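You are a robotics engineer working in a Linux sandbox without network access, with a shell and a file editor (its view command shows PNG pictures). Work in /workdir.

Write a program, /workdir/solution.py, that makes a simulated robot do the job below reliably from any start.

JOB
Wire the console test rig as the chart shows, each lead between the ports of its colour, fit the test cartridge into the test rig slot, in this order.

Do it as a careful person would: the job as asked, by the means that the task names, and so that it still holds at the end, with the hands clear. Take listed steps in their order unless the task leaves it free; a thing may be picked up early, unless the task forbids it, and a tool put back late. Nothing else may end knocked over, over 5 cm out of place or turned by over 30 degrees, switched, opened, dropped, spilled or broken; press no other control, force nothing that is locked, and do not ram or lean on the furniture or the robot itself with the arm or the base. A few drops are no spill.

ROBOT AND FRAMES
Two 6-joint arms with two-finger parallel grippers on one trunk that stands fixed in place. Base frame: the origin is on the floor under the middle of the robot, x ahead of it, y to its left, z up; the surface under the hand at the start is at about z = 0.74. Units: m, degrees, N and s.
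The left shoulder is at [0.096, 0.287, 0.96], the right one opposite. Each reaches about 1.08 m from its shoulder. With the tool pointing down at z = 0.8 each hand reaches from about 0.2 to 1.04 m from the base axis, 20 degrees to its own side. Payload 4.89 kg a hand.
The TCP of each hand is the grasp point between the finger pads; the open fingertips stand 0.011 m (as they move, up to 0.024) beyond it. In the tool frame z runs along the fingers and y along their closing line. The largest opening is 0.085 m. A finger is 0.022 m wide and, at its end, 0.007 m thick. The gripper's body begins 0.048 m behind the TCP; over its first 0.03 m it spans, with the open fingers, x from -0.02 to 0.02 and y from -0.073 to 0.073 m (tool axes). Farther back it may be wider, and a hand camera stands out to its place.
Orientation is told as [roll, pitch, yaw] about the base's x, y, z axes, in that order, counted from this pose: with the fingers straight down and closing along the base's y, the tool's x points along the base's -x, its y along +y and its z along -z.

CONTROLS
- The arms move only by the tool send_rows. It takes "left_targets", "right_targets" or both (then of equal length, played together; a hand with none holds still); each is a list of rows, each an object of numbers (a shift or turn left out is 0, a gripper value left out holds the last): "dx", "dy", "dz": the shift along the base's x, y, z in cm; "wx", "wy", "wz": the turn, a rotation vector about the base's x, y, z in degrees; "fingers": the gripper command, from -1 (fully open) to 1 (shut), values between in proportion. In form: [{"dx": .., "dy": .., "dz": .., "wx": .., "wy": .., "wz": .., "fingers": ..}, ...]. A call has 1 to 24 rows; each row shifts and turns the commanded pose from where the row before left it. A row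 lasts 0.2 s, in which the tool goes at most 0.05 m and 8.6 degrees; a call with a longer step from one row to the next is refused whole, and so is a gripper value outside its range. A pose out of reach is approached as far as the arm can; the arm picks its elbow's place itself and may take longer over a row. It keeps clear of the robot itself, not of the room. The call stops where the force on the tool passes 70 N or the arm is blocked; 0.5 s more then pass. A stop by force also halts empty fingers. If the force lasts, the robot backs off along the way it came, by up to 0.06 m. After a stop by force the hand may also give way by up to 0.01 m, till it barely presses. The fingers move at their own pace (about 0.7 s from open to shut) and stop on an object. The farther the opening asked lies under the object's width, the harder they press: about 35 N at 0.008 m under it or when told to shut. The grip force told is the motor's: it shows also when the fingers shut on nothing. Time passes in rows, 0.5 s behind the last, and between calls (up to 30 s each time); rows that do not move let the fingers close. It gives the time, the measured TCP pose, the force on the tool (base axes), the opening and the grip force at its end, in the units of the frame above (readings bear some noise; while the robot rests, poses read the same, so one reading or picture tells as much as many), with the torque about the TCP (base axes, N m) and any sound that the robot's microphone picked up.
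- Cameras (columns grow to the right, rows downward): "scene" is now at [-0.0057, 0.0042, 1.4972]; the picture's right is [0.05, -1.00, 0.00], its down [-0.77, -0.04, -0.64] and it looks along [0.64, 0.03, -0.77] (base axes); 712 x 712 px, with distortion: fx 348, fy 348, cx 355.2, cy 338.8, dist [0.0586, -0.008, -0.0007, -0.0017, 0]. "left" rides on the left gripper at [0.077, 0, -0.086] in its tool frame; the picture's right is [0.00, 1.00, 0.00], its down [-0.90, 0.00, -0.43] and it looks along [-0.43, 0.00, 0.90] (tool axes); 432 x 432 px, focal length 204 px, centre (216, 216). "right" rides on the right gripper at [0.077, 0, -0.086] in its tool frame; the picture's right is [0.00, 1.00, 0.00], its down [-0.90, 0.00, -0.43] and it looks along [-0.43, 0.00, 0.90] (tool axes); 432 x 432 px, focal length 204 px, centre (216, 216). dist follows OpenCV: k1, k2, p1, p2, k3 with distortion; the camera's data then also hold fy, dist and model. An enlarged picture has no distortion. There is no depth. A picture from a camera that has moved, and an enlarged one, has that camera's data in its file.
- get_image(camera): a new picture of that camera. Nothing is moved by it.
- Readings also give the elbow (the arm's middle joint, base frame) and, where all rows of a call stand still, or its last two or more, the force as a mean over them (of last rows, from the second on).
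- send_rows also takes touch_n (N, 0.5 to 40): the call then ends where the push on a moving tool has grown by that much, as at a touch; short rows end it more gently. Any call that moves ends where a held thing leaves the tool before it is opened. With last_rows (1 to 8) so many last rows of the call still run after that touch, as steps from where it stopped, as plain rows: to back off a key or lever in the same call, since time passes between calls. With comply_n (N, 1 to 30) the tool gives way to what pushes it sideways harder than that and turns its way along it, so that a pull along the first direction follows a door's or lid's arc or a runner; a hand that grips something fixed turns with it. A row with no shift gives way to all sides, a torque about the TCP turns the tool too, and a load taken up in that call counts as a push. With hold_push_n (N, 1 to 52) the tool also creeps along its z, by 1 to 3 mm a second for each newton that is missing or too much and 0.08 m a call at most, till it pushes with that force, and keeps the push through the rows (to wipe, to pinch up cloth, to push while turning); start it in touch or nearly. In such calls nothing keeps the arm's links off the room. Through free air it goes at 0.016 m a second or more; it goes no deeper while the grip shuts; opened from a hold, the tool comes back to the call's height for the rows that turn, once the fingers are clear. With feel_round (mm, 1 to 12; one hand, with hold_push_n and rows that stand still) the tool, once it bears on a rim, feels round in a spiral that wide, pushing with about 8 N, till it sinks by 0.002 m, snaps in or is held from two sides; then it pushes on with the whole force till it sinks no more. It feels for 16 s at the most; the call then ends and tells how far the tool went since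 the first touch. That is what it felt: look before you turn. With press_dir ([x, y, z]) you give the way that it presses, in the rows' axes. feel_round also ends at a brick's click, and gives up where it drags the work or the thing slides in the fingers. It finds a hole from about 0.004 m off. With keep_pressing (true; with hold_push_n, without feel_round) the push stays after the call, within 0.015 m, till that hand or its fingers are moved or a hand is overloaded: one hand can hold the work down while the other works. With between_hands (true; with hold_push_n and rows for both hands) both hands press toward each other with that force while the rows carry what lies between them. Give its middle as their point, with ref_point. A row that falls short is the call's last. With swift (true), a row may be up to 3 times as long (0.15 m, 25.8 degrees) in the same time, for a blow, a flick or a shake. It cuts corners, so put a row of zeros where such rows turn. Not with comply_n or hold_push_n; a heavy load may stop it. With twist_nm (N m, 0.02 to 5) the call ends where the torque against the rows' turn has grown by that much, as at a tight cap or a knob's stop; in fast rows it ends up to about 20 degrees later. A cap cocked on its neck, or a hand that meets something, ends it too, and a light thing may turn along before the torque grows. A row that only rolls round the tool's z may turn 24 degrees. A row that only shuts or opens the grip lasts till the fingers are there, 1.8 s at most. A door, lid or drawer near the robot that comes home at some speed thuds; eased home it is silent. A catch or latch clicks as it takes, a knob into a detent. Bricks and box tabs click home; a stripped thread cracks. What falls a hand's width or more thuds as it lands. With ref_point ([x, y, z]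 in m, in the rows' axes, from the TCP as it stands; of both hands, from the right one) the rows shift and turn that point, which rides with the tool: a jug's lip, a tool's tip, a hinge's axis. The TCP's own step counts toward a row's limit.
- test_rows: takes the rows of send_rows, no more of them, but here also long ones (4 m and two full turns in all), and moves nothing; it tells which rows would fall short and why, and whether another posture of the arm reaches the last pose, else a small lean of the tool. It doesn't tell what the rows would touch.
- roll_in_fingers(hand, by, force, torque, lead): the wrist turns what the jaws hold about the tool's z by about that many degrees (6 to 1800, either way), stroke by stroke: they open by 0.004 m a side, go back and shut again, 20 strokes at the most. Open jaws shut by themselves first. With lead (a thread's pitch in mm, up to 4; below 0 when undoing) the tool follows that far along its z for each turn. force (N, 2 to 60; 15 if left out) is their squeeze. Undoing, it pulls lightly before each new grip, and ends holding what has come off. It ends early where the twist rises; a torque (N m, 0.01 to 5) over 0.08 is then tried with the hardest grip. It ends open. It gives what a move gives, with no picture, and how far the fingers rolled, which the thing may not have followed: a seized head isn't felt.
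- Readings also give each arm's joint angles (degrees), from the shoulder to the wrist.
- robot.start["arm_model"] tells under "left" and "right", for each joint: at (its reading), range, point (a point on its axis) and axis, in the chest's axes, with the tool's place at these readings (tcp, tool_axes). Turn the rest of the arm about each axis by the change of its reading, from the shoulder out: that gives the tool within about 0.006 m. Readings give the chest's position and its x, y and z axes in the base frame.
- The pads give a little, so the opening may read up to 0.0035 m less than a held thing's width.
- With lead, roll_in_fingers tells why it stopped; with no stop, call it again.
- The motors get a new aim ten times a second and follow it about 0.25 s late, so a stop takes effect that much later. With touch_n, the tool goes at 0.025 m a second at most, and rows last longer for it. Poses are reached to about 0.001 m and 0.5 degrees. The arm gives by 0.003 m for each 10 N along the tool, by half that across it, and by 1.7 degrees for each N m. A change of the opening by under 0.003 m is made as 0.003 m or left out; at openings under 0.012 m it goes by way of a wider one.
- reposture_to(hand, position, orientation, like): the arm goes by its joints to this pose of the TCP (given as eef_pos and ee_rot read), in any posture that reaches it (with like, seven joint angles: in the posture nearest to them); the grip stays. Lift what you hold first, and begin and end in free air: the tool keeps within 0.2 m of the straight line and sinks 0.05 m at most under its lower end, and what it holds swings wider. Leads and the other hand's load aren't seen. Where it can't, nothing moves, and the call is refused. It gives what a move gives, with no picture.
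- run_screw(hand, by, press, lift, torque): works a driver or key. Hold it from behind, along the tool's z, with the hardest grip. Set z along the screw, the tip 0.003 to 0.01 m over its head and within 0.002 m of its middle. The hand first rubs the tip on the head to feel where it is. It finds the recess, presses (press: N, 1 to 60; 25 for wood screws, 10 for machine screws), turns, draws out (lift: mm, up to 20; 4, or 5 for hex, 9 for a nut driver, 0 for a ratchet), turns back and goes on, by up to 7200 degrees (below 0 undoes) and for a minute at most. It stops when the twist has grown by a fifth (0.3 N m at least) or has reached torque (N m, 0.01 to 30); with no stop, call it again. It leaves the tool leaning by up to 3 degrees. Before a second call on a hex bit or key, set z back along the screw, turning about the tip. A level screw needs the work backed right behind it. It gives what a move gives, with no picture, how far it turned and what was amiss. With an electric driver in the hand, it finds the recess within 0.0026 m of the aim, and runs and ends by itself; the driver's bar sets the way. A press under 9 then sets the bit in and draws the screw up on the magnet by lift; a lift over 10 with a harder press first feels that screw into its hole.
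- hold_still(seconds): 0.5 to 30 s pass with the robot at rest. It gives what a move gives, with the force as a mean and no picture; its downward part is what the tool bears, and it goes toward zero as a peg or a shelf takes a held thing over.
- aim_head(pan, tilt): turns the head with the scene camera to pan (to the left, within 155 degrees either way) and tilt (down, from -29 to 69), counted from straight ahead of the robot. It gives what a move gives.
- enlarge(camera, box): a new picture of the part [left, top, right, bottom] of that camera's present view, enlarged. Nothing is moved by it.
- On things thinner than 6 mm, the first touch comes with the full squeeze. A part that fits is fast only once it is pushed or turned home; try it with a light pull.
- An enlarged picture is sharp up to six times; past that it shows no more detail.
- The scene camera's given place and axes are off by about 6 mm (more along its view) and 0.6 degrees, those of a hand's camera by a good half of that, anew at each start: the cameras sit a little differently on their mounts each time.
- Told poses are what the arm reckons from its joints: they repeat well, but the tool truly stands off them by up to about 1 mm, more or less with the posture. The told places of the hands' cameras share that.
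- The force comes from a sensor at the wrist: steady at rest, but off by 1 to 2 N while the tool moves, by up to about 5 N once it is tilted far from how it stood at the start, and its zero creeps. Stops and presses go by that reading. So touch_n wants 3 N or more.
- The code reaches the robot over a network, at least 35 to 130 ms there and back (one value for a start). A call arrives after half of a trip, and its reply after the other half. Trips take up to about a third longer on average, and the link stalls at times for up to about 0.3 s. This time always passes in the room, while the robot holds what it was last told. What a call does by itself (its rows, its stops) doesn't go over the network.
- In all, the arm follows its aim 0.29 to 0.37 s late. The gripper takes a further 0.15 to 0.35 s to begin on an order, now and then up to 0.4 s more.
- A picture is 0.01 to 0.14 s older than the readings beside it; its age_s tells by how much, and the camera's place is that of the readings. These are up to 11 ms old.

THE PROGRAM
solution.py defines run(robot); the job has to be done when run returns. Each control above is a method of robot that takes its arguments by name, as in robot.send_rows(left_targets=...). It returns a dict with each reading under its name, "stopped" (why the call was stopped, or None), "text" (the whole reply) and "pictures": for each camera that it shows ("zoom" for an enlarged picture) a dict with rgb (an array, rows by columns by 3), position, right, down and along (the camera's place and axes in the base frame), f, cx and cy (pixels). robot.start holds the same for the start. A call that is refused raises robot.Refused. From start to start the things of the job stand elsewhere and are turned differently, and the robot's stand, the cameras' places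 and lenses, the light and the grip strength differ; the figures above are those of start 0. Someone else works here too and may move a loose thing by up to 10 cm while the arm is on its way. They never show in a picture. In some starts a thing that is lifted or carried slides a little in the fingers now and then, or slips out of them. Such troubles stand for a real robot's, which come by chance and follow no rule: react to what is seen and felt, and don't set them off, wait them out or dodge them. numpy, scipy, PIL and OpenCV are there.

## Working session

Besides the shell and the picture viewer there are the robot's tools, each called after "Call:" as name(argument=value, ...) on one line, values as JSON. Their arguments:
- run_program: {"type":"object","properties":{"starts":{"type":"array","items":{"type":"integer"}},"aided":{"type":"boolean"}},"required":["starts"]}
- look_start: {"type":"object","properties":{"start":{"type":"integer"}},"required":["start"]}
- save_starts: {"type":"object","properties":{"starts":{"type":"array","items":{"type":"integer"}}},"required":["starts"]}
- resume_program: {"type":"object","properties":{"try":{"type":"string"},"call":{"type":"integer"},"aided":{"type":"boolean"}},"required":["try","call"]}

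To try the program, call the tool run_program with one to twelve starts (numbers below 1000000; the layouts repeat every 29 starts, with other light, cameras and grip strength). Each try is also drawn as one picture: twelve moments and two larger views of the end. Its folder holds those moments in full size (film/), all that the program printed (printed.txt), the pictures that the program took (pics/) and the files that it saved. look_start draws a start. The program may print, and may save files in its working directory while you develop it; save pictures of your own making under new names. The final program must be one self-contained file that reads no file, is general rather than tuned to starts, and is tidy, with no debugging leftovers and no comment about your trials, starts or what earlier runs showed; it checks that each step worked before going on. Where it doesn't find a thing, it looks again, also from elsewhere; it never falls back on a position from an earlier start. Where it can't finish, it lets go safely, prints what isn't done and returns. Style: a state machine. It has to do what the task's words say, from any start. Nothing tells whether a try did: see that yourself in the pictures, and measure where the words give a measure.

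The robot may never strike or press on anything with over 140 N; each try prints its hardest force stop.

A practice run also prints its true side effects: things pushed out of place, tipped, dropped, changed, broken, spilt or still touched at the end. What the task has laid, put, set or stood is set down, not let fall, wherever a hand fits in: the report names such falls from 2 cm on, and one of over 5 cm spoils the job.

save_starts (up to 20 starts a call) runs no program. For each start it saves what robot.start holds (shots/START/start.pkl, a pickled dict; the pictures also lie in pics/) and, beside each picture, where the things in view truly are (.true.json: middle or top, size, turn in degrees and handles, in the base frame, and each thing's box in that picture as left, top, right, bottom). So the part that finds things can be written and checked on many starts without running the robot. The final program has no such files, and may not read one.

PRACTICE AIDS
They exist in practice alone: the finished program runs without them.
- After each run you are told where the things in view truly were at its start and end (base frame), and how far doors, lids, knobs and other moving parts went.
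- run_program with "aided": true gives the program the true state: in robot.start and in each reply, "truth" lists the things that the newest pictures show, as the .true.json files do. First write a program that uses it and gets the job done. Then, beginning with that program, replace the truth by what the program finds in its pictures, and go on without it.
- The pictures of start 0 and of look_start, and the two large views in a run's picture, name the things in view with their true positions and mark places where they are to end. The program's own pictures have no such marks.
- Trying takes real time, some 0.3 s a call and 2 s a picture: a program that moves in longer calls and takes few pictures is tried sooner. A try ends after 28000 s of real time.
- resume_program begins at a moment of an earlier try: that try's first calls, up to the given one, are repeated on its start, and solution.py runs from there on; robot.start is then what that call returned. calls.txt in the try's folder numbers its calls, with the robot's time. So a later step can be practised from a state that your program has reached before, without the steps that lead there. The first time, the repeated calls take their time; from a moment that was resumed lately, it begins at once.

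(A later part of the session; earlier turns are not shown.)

Call:
run_program(starts=[696,697,698,699,700,701,702,703,704,705,706,707])

```text
start 696: the program ran to its end; ended at 559 s after 321 calls; force stops 0; side effects: none; picture: runs/037_start696/film.png
truly, at the start (base frame, m): patch lead middle [0.655, 0.533, 0.743]; power plug middle [0.749, 0.554, 0.746], turned -90.0 degrees; power plug middle [0.749, 0.512, 0.746], turned -90.0 degrees; patch lead middle [0.656, 0.601, 0.743]; phono plug middle [0.748, 0.622, 0.746], turned -90.0 degrees; phono plug middle [0.748, 0.58, 0.746], turned -90.0 degrees; patch lead middle [0.795, 0.581, 0.746]; phono plug middle [0.848, 0.573, 0.746], turned -125.0 degrees; phono plug middle [0.824, 0.539, 0.746], turned -125.0 degrees; patch lead middle [0.583, -0.475, 0.743]; phono plug middle [0.659, -0.417, 0.746], turned -65.0 degrees; phono plug middle [0.677, -0.455, 0.746], turned -65.0 degrees; patch lead middle [0.756, -0.552, 0.743]; monitor plug middle [0.84, -0.502, 0.746], turned -72.0 degrees; monitor plug middle [0.854, -0.542, 0.746], turned -72.0 degrees; test cartridge middle [0.818, 0.417, 0.785], turned -1.0 degrees
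truly, at the end (base frame, m): patch lead middle [0.685, 0.278, 0.762]; power plug middle [0.774, 0.323, 0.784], turned -91.0 degrees; power plug middle [0.773, 0.231, 0.783], turned -91.0 degrees; patch lead middle [0.691, -0.001, 0.782]; phono plug middle [0.769, -0.092, 0.784], turned -91.0 degrees; phono plug middle [0.771, 0.081, 0.784], turned 90.0 degrees; patch lead middle [0.735, 0.113, 0.786]; phono plug middle [0.77, -0.002, 0.784], turned -93.0 degrees; phono plug middle [0.772, 0.171, 0.784], turned -90.0 degrees; patch lead middle [0.743, 0.042, 0.782]; phono plug middle [0.769, -0.047, 0.784], turned -91.0 degrees; phono plug middle [0.771, 0.126, 0.784], turned -91.0 degrees; patch lead middle [0.679, -0.196, 0.778]; monitor plug middle [0.769, -0.259, 0.784], turned -91.0 degrees; monitor plug middle [0.771, -0.146, 0.784], turned 90.0 degrees; test cartridge middle [0.841, 0.155, 0.847], turned -91.0 degrees
Done: the rig is wired and the cartridge is fitted.

start 697: the program ran to its end; ended at 471 s after 280 calls; force stops 0; side effects: none; picture: runs/037_start697/film.png
truly, at the start (base frame, m): patch lead middle [0.447, 0.495, 0.743]; power plug middle [0.543, 0.497, 0.746], turned -101.0 degrees; power plug middle [0.535, 0.456, 0.746], turned -101.0 degrees; patch lead middle [0.506, 0.551, 0.743]; phono plug middle [0.598, 0.572, 0.746], turned -90.0 degrees; phono plug middle [0.598, 0.53, 0.746], turned -90.0 degrees; patch lead middle [0.759, 0.477, 0.743]; phono plug middle [0.821, 0.549, 0.746], turned -54.0 degrees; phono plug middle [0.846, 0.516, 0.746], turned -54.0 degrees; patch lead middle [0.557, -0.486, 0.743]; phono plug middle [0.651, -0.506, 0.746], turned -114.0 degrees; phono plug middle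 [0.634, -0.544, 0.746], turned -114.0 degrees; patch lead middle [0.436, -0.583, 0.743]; monitor plug middle [0.53, -0.557, 0.746], turned -86.0 degrees; monitor plug middle [0.533, -0.599, 0.746], turned -86.0 degrees; test cartridge middle [0.627, 0.387, 0.785], turned -2.0 degrees
truly, at the end (base frame, m): patch lead middle [0.491, 0.249, 0.763]; power plug middle [0.581, 0.293, 0.784], turned -92.0 degrees; power plug middle [0.578, 0.201, 0.784], turned -92.0 degrees; patch lead middle [0.494, -0.033, 0.762]; phono plug middle [0.574, 0.051, 0.784], turned -91.0 degrees; phono plug middle [0.569, -0.122, 0.784], turned -92.0 degrees; patch lead middle [0.494, 0.056, 0.765]; phono plug middle [0.576, 0.141, 0.784], turned -91.0 degrees; phono plug middle [0.571, -0.032, 0.784], turned -93.0 degrees; patch lead middle [0.527, 0.013, 0.774]; phono plug middle [0.57, -0.077, 0.784], turned -92.0 degrees; phono plug middle [0.575, 0.096, 0.784], turned -93.0 degrees; patch lead middle [0.478, -0.224, 0.781]; monitor plug middle [0.567, -0.289, 0.784], turned -92.0 degrees; monitor plug middle [0.57, -0.176, 0.784], turned 89.0 degrees; test cartridge middle [0.644, 0.124, 0.847], turned -92.0 degrees
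Done: the rig is wired and the cartridge is fitted.

start 698: the program ran to its end; ended at 531 s after 296 calls; force stops 0; side effects: none; picture: runs/037_start698/film.png
truly, at the start (base frame, m): patch lead middle [0.597, 0.512, 0.743]; power plug middle [0.688, 0.541, 0.746], turned -85.0 degrees; power plug middle [0.692, 0.499, 0.746], turned -85.0 degrees; patch lead middle [0.606, 0.604, 0.743]; phono plug middle [0.698, 0.628, 0.746], turned -88.0 degrees; phono plug middle [0.7, 0.586, 0.746], turned -88.0 degrees; patch lead middle [0.896, 0.516, 0.743]; phono plug middle [0.991, 0.516, 0.746], turned -103.0 degrees; phono plug middle [0.982, 0.475, 0.746], turned -103.0 degrees; patch lead middle [0.551, -0.465, 0.743]; phono plug middle [0.644, -0.442, 0.746], turned -88.0 degrees; phono plug middle [0.645, -0.483, 0.746], turned -88.0 degrees; patch lead middle [0.713, -0.468, 0.743]; monitor plug middle [0.807, -0.444, 0.746], turned -118.0 degrees; monitor plug middle [0.787, -0.481, 0.746], turned -118.0 degrees; test cartridge middle [0.733, 0.428, 0.785], turned 0.0 degrees
truly, at the end (base frame, m): patch lead middle [0.655, 0.308, 0.761]; power plug middle [0.689, 0.241, 0.784], turned -91.0 degrees; power plug middle [0.689, 0.333, 0.784], turned -90.0 degrees; patch lead middle [0.61, 0.004, 0.762]; phono plug middle [0.688, 0.09, 0.783], turned -89.0 degrees; phono plug middle [0.688, -0.082, 0.784], turned -91.0 degrees; patch lead middle [0.609, 0.094, 0.765]; phono plug middle [0.689, 0.18, 0.783], turned -89.0 degrees; phono plug middle [0.688, 0.008, 0.784], turned -91.0 degrees; patch lead middle [0.649, 0.05, 0.775]; phono plug middle [0.688, -0.037, 0.783], turned -90.0 degrees; phono plug middle [0.688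, 0.136, 0.784], turned -92.0 degrees; patch lead middle [0.606, -0.213, 0.764]; monitor plug middle [0.69, -0.136, 0.784], turned -90.0 degrees; monitor plug middle [0.69, -0.249, 0.784], turned -91.0 degrees; test cartridge middle [0.757, 0.166, 0.847], turned -91.0 degrees
Done: the rig is wired and the cartridge is fitted.

start 699: the program ran to its end; ended at 506 s after 282 calls; force stops 0; side effects: none; picture: runs/037_start699/film.png
truly, at the start (base frame, m): patch lead middle [0.438, 0.438, 0.743]; power plug middle [0.534, 0.436, 0.746], turned -104.0 degrees; power plug middle [0.524, 0.395, 0.746], turned -104.0 degrees; patch lead middle [0.497, 0.507, 0.743]; phono plug middle [0.59, 0.526, 0.746], turned -92.0 degrees; phono plug middle [0.589, 0.484, 0.746], turned -92.0 degrees; patch lead middle [0.742, 0.358, 0.746]; phono plug middle [0.793, 0.338, 0.746], turned -79.0 degrees; phono plug middle [0.8, 0.297, 0.746], turned -79.0 degrees; patch lead middle [0.485, -0.556, 0.743]; phono plug middle [0.575, -0.524, 0.746], turned -83.0 degrees; phono plug middle [0.58, -0.566, 0.746], turned -83.0 degrees; patch lead middle [0.628, -0.609, 0.743]; monitor plug middle [0.704, -0.548, 0.746], turned -64.0 degrees; monitor plug middle [0.723, -0.586, 0.746], turned -64.0 degrees; test cartridge middle [0.641, 0.339, 0.785], turned 1.0 degrees
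truly, at the end (base frame, m): patch lead middle [0.513, 0.195, 0.762]; power plug middle [0.6, 0.243, 0.784], turned -88.0 degrees; power plug middle [0.602, 0.151, 0.784], turned -89.0 degrees; patch lead middle [0.529, -0.087, 0.764]; phono plug middle [0.605, 0.001, 0.784], turned -88.0 degrees; phono plug middle [0.609, -0.171, 0.784], turned -90.0 degrees; patch lead middle [0.528, 0.013, 0.775]; phono plug middle [0.603, 0.091, 0.784], turned -88.0 degrees; phono plug middle [0.607, -0.081, 0.784], turned -89.0 degrees; patch lead middle [0.526, -0.039, 0.772]; phono plug middle [0.608, -0.126, 0.784], turned -89.0 degrees; phono plug middle [0.604, 0.046, 0.783], turned 99.0 degrees; patch lead middle [0.574, -0.268, 0.762]; monitor plug middle [0.616, -0.338, 0.784], turned -89.0 degrees; monitor plug middle [0.613, -0.225, 0.784], turned -89.0 degrees; test cartridge middle [0.673, 0.078, 0.847], turned -89.0 degrees
Done: the rig is wired and the cartridge is fitted.

start 700: the program ran to its end; ended at 500 s after 287 calls; force stops 0; side effects: none; picture: runs/037_start700/film.png
truly, at the start (base frame, m): patch lead middle [0.668, 0.413, 0.743]; power plug middle [0.761, 0.421, 0.746], turned -99.0 degrees; power plug middle [0.761, 0.394, 0.746], turned -90.0 degrees; patch lead middle [0.663, 0.501, 0.743]; phono plug middle [0.755, 0.523, 0.746], turned -90.0 degrees; phono plug middle [0.756, 0.481, 0.746], turned -90.0 degrees; patch lead middle [0.77, 0.467, 0.743]; phono plug middle [0.863, 0.489, 0.746], turned -89.0 degrees; phono plug middle [0.863, 0.447, 0.746], turned -89.0 degrees; patch lead middle [0.597, -0.584, 0.743]; phono plug middle [0.674, -0.528, 0.746], turned -67.0 degrees; phono plug middle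 [0.691, -0.567, 0.746], turned -67.0 degrees; patch lead middle [0.725, -0.596, 0.743]; monitor plug middle [0.826, -0.592, 0.746], turned -114.0 degrees; monitor plug middle [0.809, -0.63, 0.746], turned -114.0 degrees; test cartridge middle [0.778, 0.315, 0.785], turned 2.0 degrees
truly, at the end (base frame, m): patch lead middle [0.652, 0.175, 0.769]; power plug middle [0.742, 0.126, 0.784], turned -88.0 degrees; power plug middle [0.739, 0.218, 0.784], turned 92.0 degrees; patch lead middle [0.689, -0.115, 0.771]; phono plug middle [0.748, -0.024, 0.784], turned -87.0 degrees; phono plug middle [0.755, -0.196, 0.784], turned -89.0 degrees; patch lead middle [0.667, -0.031, 0.776]; phono plug middle [0.744, 0.066, 0.784], turned -86.0 degrees; phono plug middle [0.751, -0.106, 0.784], turned -88.0 degrees; patch lead middle [0.671, -0.06, 0.77]; phono plug middle [0.753, -0.151, 0.784], turned -89.0 degrees; phono plug middle [0.746, 0.021, 0.784], turned 93.0 degrees; patch lead middle [0.672, -0.304, 0.789]; monitor plug middle [0.764, -0.363, 0.784], turned -88.0 degrees; monitor plug middle [0.76, -0.25, 0.784], turned 96.0 degrees; test cartridge middle [0.814, 0.054, 0.847], turned -88.0 degrees
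Done: the rig is wired and the cartridge is fitted.

start 701: the program ran to its end; ended at 536 s after 300 calls; force stops 0; side effects: none; picture: runs/037_start701/film.png
truly, at the start (base frame, m): patch lead middle [0.498, 0.421, 0.743]; power plug middle [0.566, 0.489, 0.746], turned -58.0 degrees; power plug middle [0.588, 0.453, 0.746], turned -58.0 degrees; patch lead middle [0.456, 0.551, 0.743]; phono plug middle [0.548, 0.572, 0.746], turned -90.0 degrees; phono plug middle [0.548, 0.53, 0.746], turned -90.0 degrees; patch lead middle [0.671, 0.418, 0.743]; phono plug middle [0.753, 0.437, 0.746], turned -71.0 degrees; phono plug middle [0.767, 0.398, 0.746], turned -71.0 degrees; patch lead middle [0.402, -0.518, 0.743]; phono plug middle [0.491, -0.484, 0.746], turned -82.0 degrees; phono plug middle [0.498, -0.529, 0.747], turned -83.0 degrees; patch lead middle [0.54, -0.535, 0.743]; monitor plug middle [0.636, -0.519, 0.746], turned -92.0 degrees; monitor plug middle [0.634, -0.561, 0.746], turned -92.0 degrees; test cartridge middle [0.587, 0.363, 0.785], turned 0.0 degrees
truly, at the end (base frame, m): patch lead middle [0.455, 0.222, 0.763]; power plug middle [0.543, 0.268, 0.784], turned -90.0 degrees; power plug middle [0.543, 0.176, 0.784], turned -90.0 degrees; patch lead middle [0.478, -0.06, 0.768]; phono plug middle [0.542, -0.147, 0.784], turned -91.0 degrees; phono plug middle [0.542, 0.025, 0.784], turned -89.0 degrees; patch lead middle [0.466, 0.036, 0.763]; phono plug middle [0.543, 0.116, 0.784], turned -89.0 degrees; phono plug middle [0.542, -0.057, 0.784], turned -91.0 degrees; patch lead middle [0.49, -0.003, 0.763]; phono plug middle [0.542, -0.102, 0.784], turned -90.0 degrees; phono plug middle [0.542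, 0.071, 0.784], turned -91.0 degrees; patch lead middle [0.455, -0.257, 0.763]; monitor plug middle [0.544, -0.201, 0.784], turned -90.0 degrees; monitor plug middle [0.544, -0.314, 0.784], turned -90.0 degrees; test cartridge middle [0.611, 0.101, 0.847], turned -90.0 degrees
Done: the rig is wired and the cartridge is fitted.

start 702: the program ran to its end; ended at 505 s after 282 calls; force stops 0; side effects: none; picture: runs/037_start702/film.png
truly, at the start (base frame, m): patch lead middle [0.49, 0.317, 0.743]; power plug middle [0.56, 0.382, 0.746], turned -60.0 degrees; power plug middle [0.581, 0.346, 0.746], turned -60.0 degrees; patch lead middle [0.415, 0.434, 0.743]; phono plug middle [0.504, 0.466, 0.746], turned -83.0 degrees; phono plug middle [0.509, 0.425, 0.746], turned -83.0 degrees; patch lead middle [0.78, 0.326, 0.743]; phono plug middle [0.874, 0.34, 0.746], turned -94.0 degrees; phono plug middle [0.871, 0.299, 0.746], turned -94.0 degrees; patch lead middle [0.557, -0.647, 0.743]; phono plug middle [0.633, -0.642, 0.746], turned -71.0 degrees; phono plug middle [0.647, -0.681, 0.746], turned -71.0 degrees; patch lead middle [0.413, -0.657, 0.742]; monitor plug middle [0.51, -0.652, 0.746], turned -99.0 degrees; monitor plug middle [0.504, -0.694, 0.746], turned -99.0 degrees; test cartridge middle [0.647, 0.269, 0.785], turned -3.0 degrees
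truly, at the end (base frame, m): patch lead middle [0.509, 0.135, 0.762]; power plug middle [0.599, 0.177, 0.783], turned -93.0 degrees; power plug middle [0.595, 0.085, 0.783], turned -93.0 degrees; patch lead middle [0.505, -0.148, 0.762]; phono plug middle [0.587, -0.066, 0.784], turned -92.0 degrees; phono plug middle [0.579, -0.237, 0.784], turned -95.0 degrees; patch lead middle [0.508, -0.059, 0.765]; phono plug middle [0.592, 0.024, 0.784], turned -92.0 degrees; phono plug middle [0.583, -0.148, 0.784], turned -94.0 degrees; patch lead middle [0.533, -0.086, 0.773]; phono plug middle [0.581, -0.193, 0.784], turned -93.0 degrees; phono plug middle [0.589, -0.02, 0.783], turned -94.0 degrees; patch lead middle [0.487, -0.345, 0.763]; monitor plug middle [0.579, -0.292, 0.784], turned -93.0 degrees; monitor plug middle [0.573, -0.405, 0.784], turned -93.0 degrees; test cartridge middle [0.66, 0.006, 0.847], turned -93.0 degrees
Done: the rig is wired and the cartridge is fitted.

start 703: the program ran to its end; ended at 526 s after 302 calls; force stops 0; side effects: none; picture: runs/037_start703/film.png
truly, at the start (base frame, m): patch lead middle [0.563, 0.428, 0.743]; power plug middle [0.658, 0.441, 0.746], turned -95.0 degrees; power plug middle [0.654, 0.399, 0.746], turned -95.0 degrees; patch lead middle [0.556, 0.501, 0.743]; phono plug middle [0.648, 0.522, 0.746], turned -90.0 degrees; phono plug middle [0.648, 0.48, 0.746], turned -90.0 degrees; patch lead middle [0.796, 0.46, 0.743]; phono plug middle [0.886, 0.489, 0.746], turned -85.0 degrees; phono plug middle [0.89, 0.447, 0.746], turned -85.0 degrees; patch lead middle [0.542, -0.559, 0.745]; phono plug middle [0.635, -0.538, 0.746], turned -88.0 degrees; phono plug middle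 [0.636, -0.571, 0.746], turned -90.0 degrees; patch lead middle [0.615, -0.58, 0.743]; monitor plug middle [0.713, -0.573, 0.746], turned -98.0 degrees; monitor plug middle [0.706, -0.614, 0.746], turned -97.0 degrees; test cartridge middle [0.711, 0.318, 0.785], turned -1.0 degrees
truly, at the end (base frame, m): patch lead middle [0.576, 0.179, 0.762]; power plug middle [0.665, 0.223, 0.784], turned -91.0 degrees; power plug middle [0.663, 0.132, 0.783], turned -91.0 degrees; patch lead middle [0.593, -0.103, 0.77]; phono plug middle [0.656, -0.191, 0.784], turned -93.0 degrees; phono plug middle [0.66, -0.019, 0.784], turned -90.0 degrees; patch lead middle [0.581, -0.014, 0.763]; phono plug middle [0.662, 0.071, 0.784], turned -91.0 degrees; phono plug middle [0.658, -0.101, 0.784], turned -92.0 degrees; patch lead middle [0.609, -0.049, 0.763]; phono plug middle [0.657, -0.146, 0.784], turned -91.0 degrees; phono plug middle [0.661, 0.027, 0.784], turned -92.0 degrees; patch lead middle [0.567, -0.299, 0.763]; monitor plug middle [0.657, -0.245, 0.784], turned -91.0 degrees; monitor plug middle [0.655, -0.358, 0.784], turned -91.0 degrees; test cartridge middle [0.73, 0.055, 0.847], turned -91.0 degrees
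Done: the rig is wired and the cartridge is fitted.

start 704: the program ran to its end; ended at 488 s after 280 calls; force stops 0; side effects: none; picture: runs/037_start704/film.png
truly, at the start (base frame, m): patch lead middle [0.562, 0.526, 0.743]; power plug middle [0.653, 0.556, 0.746], turned -85.0 degrees; power plug middle [0.657, 0.514, 0.746], turned -85.0 degrees; patch lead middle [0.459, 0.616, 0.742]; phono plug middle [0.554, 0.621, 0.746], turned -100.0 degrees; phono plug middle [0.547, 0.579, 0.746], turned -100.0 degrees; patch lead middle [0.779, 0.518, 0.743]; phono plug middle [0.859, 0.568, 0.746], turned -71.0 degrees; phono plug middle [0.874, 0.529, 0.746], turned -70.0 degrees; patch lead middle [0.686, -0.512, 0.743]; phono plug middle [0.779, -0.49, 0.746], turned -89.0 degrees; phono plug middle [0.779, -0.532, 0.746], turned -89.0 degrees; patch lead middle [0.615, -0.485, 0.745]; monitor plug middle [0.712, -0.471, 0.746], turned -94.0 degrees; monitor plug middle [0.709, -0.513, 0.746], turned -96.0 degrees; test cartridge middle [0.717, 0.424, 0.785], turned -8.0 degrees
truly, at the end (base frame, m): patch lead middle [0.567, 0.303, 0.762]; power plug middle [0.661, 0.336, 0.784], turned -98.0 degrees; power plug middle [0.648, 0.245, 0.783], turned -99.0 degrees; patch lead middle [0.537, 0.022, 0.762]; phono plug middle [0.626, 0.096, 0.784], turned -98.0 degrees; phono plug middle [0.602, -0.074, 0.784], turned -99.0 degrees; patch lead middle [0.548, 0.111, 0.766]; phono plug middle [0.639, 0.185, 0.784], turned -98.0 degrees; phono plug middle [0.614, 0.015, 0.784], turned -99.0 degrees; patch lead middle [0.58, 0.06, 0.776]; phono plug middle [0.608, -0.03, 0.784], turned -98.0 degrees; phono plug middle [0.633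, 0.141, 0.784], turned -99.0 degrees; patch lead middle [0.5, -0.172, 0.762]; monitor plug middle [0.596, -0.129, 0.784], turned -98.0 degrees; monitor plug middle [0.58, -0.24, 0.784], turned -98.0 degrees; test cartridge middle [0.705, 0.161, 0.847], turned -98.0 degrees
Done: the rig is wired and the cartridge is fitted.

start 705: the program ran to its end; ended at 491 s after 281 calls; force stops 0; side effects: none; picture: runs/037_start705/film.png
truly, at the start (base frame, m): patch lead middle [0.518, 0.452, 0.745]; power plug middle [0.608, 0.483, 0.746], turned -86.0 degrees; power plug middle [0.611, 0.441, 0.746], turned -86.0 degrees; patch lead middle [0.444, 0.469, 0.743]; phono plug middle [0.539, 0.475, 0.746], turned -99.0 degrees; phono plug middle [0.533, 0.434, 0.746], turned -99.0 degrees; patch lead middle [0.791, 0.382, 0.743]; phono plug middle [0.873, 0.411, 0.746], turned -69.0 degrees; phono plug middle [0.888, 0.372, 0.746], turned -69.0 degrees; patch lead middle [0.527, -0.549, 0.743]; phono plug middle [0.622, -0.538, 0.746], turned -96.0 degrees; phono plug middle [0.617, -0.58, 0.746], turned -97.0 degrees; patch lead middle [0.587, -0.578, 0.744]; monitor plug middle [0.685, -0.586, 0.746], turned -108.0 degrees; monitor plug middle [0.672, -0.626, 0.746], turned -107.0 degrees; test cartridge middle [0.663, 0.334, 0.785], turned -6.0 degrees
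truly, at the end (base frame, m): patch lead middle [0.518, 0.205, 0.762]; power plug middle [0.61, 0.244, 0.783], turned -96.0 degrees; power plug middle [0.601, 0.153, 0.784], turned -96.0 degrees; patch lead middle [0.498, -0.073, 0.763]; phono plug middle [0.585, 0.003, 0.784], turned -95.0 degrees; phono plug middle [0.567, -0.168, 0.784], turned -97.0 degrees; patch lead middle [0.519, 0.012, 0.776]; phono plug middle [0.576, -0.078, 0.783], turned -98.0 degrees; phono plug middle [0.594, 0.092, 0.784], turned -94.0 degrees; patch lead middle [0.502, -0.026, 0.773]; phono plug middle [0.571, -0.123, 0.784], turned -97.0 degrees; phono plug middle [0.589, 0.048, 0.783], turned 84.0 degrees; patch lead middle [0.499, -0.253, 0.77]; monitor plug middle [0.551, -0.335, 0.784], turned -96.0 degrees; monitor plug middle [0.563, -0.222, 0.784], turned -97.0 degrees; test cartridge middle [0.661, 0.071, 0.847], turned -96.0 degrees
Done: the rig is wired and the cartridge is fitted.

start 706: the program ran to its end; ended at 485 s after 290 calls; force stops 0; side effects: none; picture: runs/037_start706/film.png
truly, at the start (base frame, m): patch lead middle [0.603, 0.562, 0.743]; power plug middle [0.694, 0.596, 0.746], turned -87.0 degrees; power plug middle [0.696, 0.554, 0.746], turned -87.0 degrees; patch lead middle [0.451, 0.624, 0.743]; phono plug middle [0.546, 0.619, 0.746], turned -105.0 degrees; phono plug middle [0.534, 0.579, 0.746], turned -105.0 degrees; patch lead middle [0.76, 0.45, 0.751]; phono plug middle [0.84, 0.498, 0.746], turned -72.0 degrees; phono plug middle [0.853, 0.458, 0.746], turned -72.0 degrees; patch lead middle [0.489, -0.434, 0.743]; phono plug middle [0.583, -0.418, 0.746], turned -93.0 degrees; phono plug middle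 [0.581, -0.46, 0.746], turned -93.0 degrees; patch lead middle [0.578, -0.505, 0.743]; monitor plug middle [0.675, -0.493, 0.746], turned -95.0 degrees; monitor plug middle [0.672, -0.535, 0.746], turned -95.0 degrees; test cartridge middle [0.659, 0.431, 0.785], turned -4.0 degrees
truly, at the end (base frame, m): patch lead middle [0.517, 0.296, 0.762]; power plug middle [0.609, 0.339, 0.783], turned -95.0 degrees; power plug middle [0.602, 0.248, 0.783], turned -94.0 degrees; patch lead middle [0.506, 0.018, 0.762]; phono plug middle [0.59, 0.098, 0.784], turned -93.0 degrees; phono plug middle [0.577, -0.074, 0.784], turned -96.0 degrees; patch lead middle [0.511, 0.107, 0.767]; phono plug middle [0.597, 0.187, 0.784], turned -94.0 degrees; phono plug middle [0.584, 0.016, 0.784], turned -95.0 degrees; patch lead middle [0.507, 0.063, 0.763]; phono plug middle [0.593, 0.142, 0.783], turned -93.0 degrees; phono plug middle [0.581, -0.029, 0.784], turned -96.0 degrees; patch lead middle [0.532, -0.166, 0.761]; monitor plug middle [0.567, -0.241, 0.784], turned -94.0 degrees; monitor plug middle [0.576, -0.128, 0.784], turned -95.0 degrees; test cartridge middle [0.665, 0.168, 0.847], turned -95.0 degrees
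Done: the rig is wired and the cartridge is fitted.

start 707: the program ran to its end; ended at 601 s after 335 calls; force stops 0; side effects: none; picture: runs/037_start707/film.png
truly, at the start (base frame, m): patch lead middle [0.478, 0.557, 0.745]; power plug middle [0.559, 0.62, 0.746], turned -62.0 degrees; power plug middle [0.574, 0.555, 0.746], turned -75.0 degrees; patch lead middle [0.545, 0.613, 0.743]; phono plug middle [0.638, 0.629, 0.746], turned -94.0 degrees; phono plug middle [0.637, 0.587, 0.746], turned -91.0 degrees; patch lead middle [0.771, 0.462, 0.747]; phono plug middle [0.821, 0.459, 0.746], turned -60.0 degrees; phono plug middle [0.842, 0.423, 0.746], turned -60.0 degrees; patch lead middle [0.454, -0.459, 0.743]; phono plug middle [0.541, -0.419, 0.746], turned -75.0 degrees; phono plug middle [0.548, -0.459, 0.746], turned -80.0 degrees; patch lead middle [0.465, -0.523, 0.743]; monitor plug middle [0.561, -0.511, 0.746], turned -94.0 degrees; monitor plug middle [0.559, -0.552, 0.746], turned -95.0 degrees; test cartridge middle [0.666, 0.445, 0.785], turned -4.0 degrees
truly, at the end (base frame, m): patch lead middle [0.525, 0.313, 0.763]; power plug middle [0.617, 0.353, 0.784], turned -93.0 degrees; power plug middle [0.61, 0.262, 0.784], turned -94.0 degrees; patch lead middle [0.517, 0.03, 0.764]; phono plug middle [0.601, 0.111, 0.784], turned -93.0 degrees; phono plug middle [0.59, -0.06, 0.784], turned -95.0 degrees; patch lead middle [0.576, 0.131, 0.799]; phono plug middle [0.596, 0.029, 0.784], turned -94.0 degrees; phono plug middle [0.607, 0.201, 0.784], turned -93.0 degrees; patch lead middle [0.572, 0.076, 0.79]; phono plug middle [0.593, -0.016, 0.784], turned -94.0 degrees; phono plug middle [0.604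, 0.157, 0.783], turned 98.0 degrees; patch lead middle [0.545, -0.154, 0.761]; monitor plug middle [0.582, -0.228, 0.784], turned -94.0 degrees; monitor plug middle [0.589, -0.115, 0.784], turned -94.0 degrees; test cartridge middle [0.675, 0.182, 0.847], turned -93.0 degrees
Done: the rig is wired and the cartridge is fitted.
```

```bash
cd /workdir; cat dev/ends.py | head -30; python3 dev/ends.py 037
```

```text
import sys,glob,cv2,numpy as np
run=sys.argv[1]
ims=[]
for d in sorted(glob.glob(f'runs/{run}_start*')):
    f=sorted(glob.glob(d+'/film/*.png'))[-1]
    im=cv2.imread(f)
    z=sorted(glob.glob(d+'/pics/*zoom.png'))
    print(d,im.shape,z[-1],cv2.imread(z[-1]).shape)
    a=cv2.resize(cv2.imread(z[-1]),(400,400))
    cv2.putText(a,d.split('start')[1],(5,20),0,.7,(0,0,255),2)
    ims.append(a)
while len(ims)%4: ims.append(np.zeros_like(ims[0]))
cv2.imwrite('tmp/a.png',np.vstack([np.hstack(ims[i:i+4]) for i in range(0,len(ims),4)]))
runs/037_start696 (400, 640, 3) runs/037_start696/pics/363_zoom.png (432, 432, 3)
runs/037_start697 (400, 640, 3) runs/037_start697/pics/320_zoom.png (432, 432, 3)
runs/037_start698 (400, 640, 3) runs/037_start698/pics/338_zoom.png (432, 432, 3)
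runs/037_start699 (400, 640, 3) runs/037_start699/pics/324_zoom.png (432, 432, 3)
runs/037_start700 (400, 640, 3) runs/037_start700/pics/329_zoom.png (432, 432, 3)
runs/037_start701 (400, 640, 3) runs/037_start701/pics/343_zoom.png (432, 432, 3)
runs/037_start702 (400, 640, 3) runs/037_start702/pics/323_zoom.png (432, 432, 3)
runs/037_start703 (400, 640, 3) runs/037_start703/pics/344_zoom.png (432, 432, 3)
runs/037_start704 (400, 640, 3) runs/037_start704/pics/320_zoom.png (432, 432, 3)
runs/037_start705 (400, 640, 3) runs/037_start705/pics/321_zoom.png (432, 432, 3)
runs/037_start706 (400, 640, 3) runs/037_start706/pics/330_zoom.png (432, 432, 3)
runs/037_start707 (400, 640, 3) runs/037_start707/pics/378_zoom.png (432, 432, 3)
```

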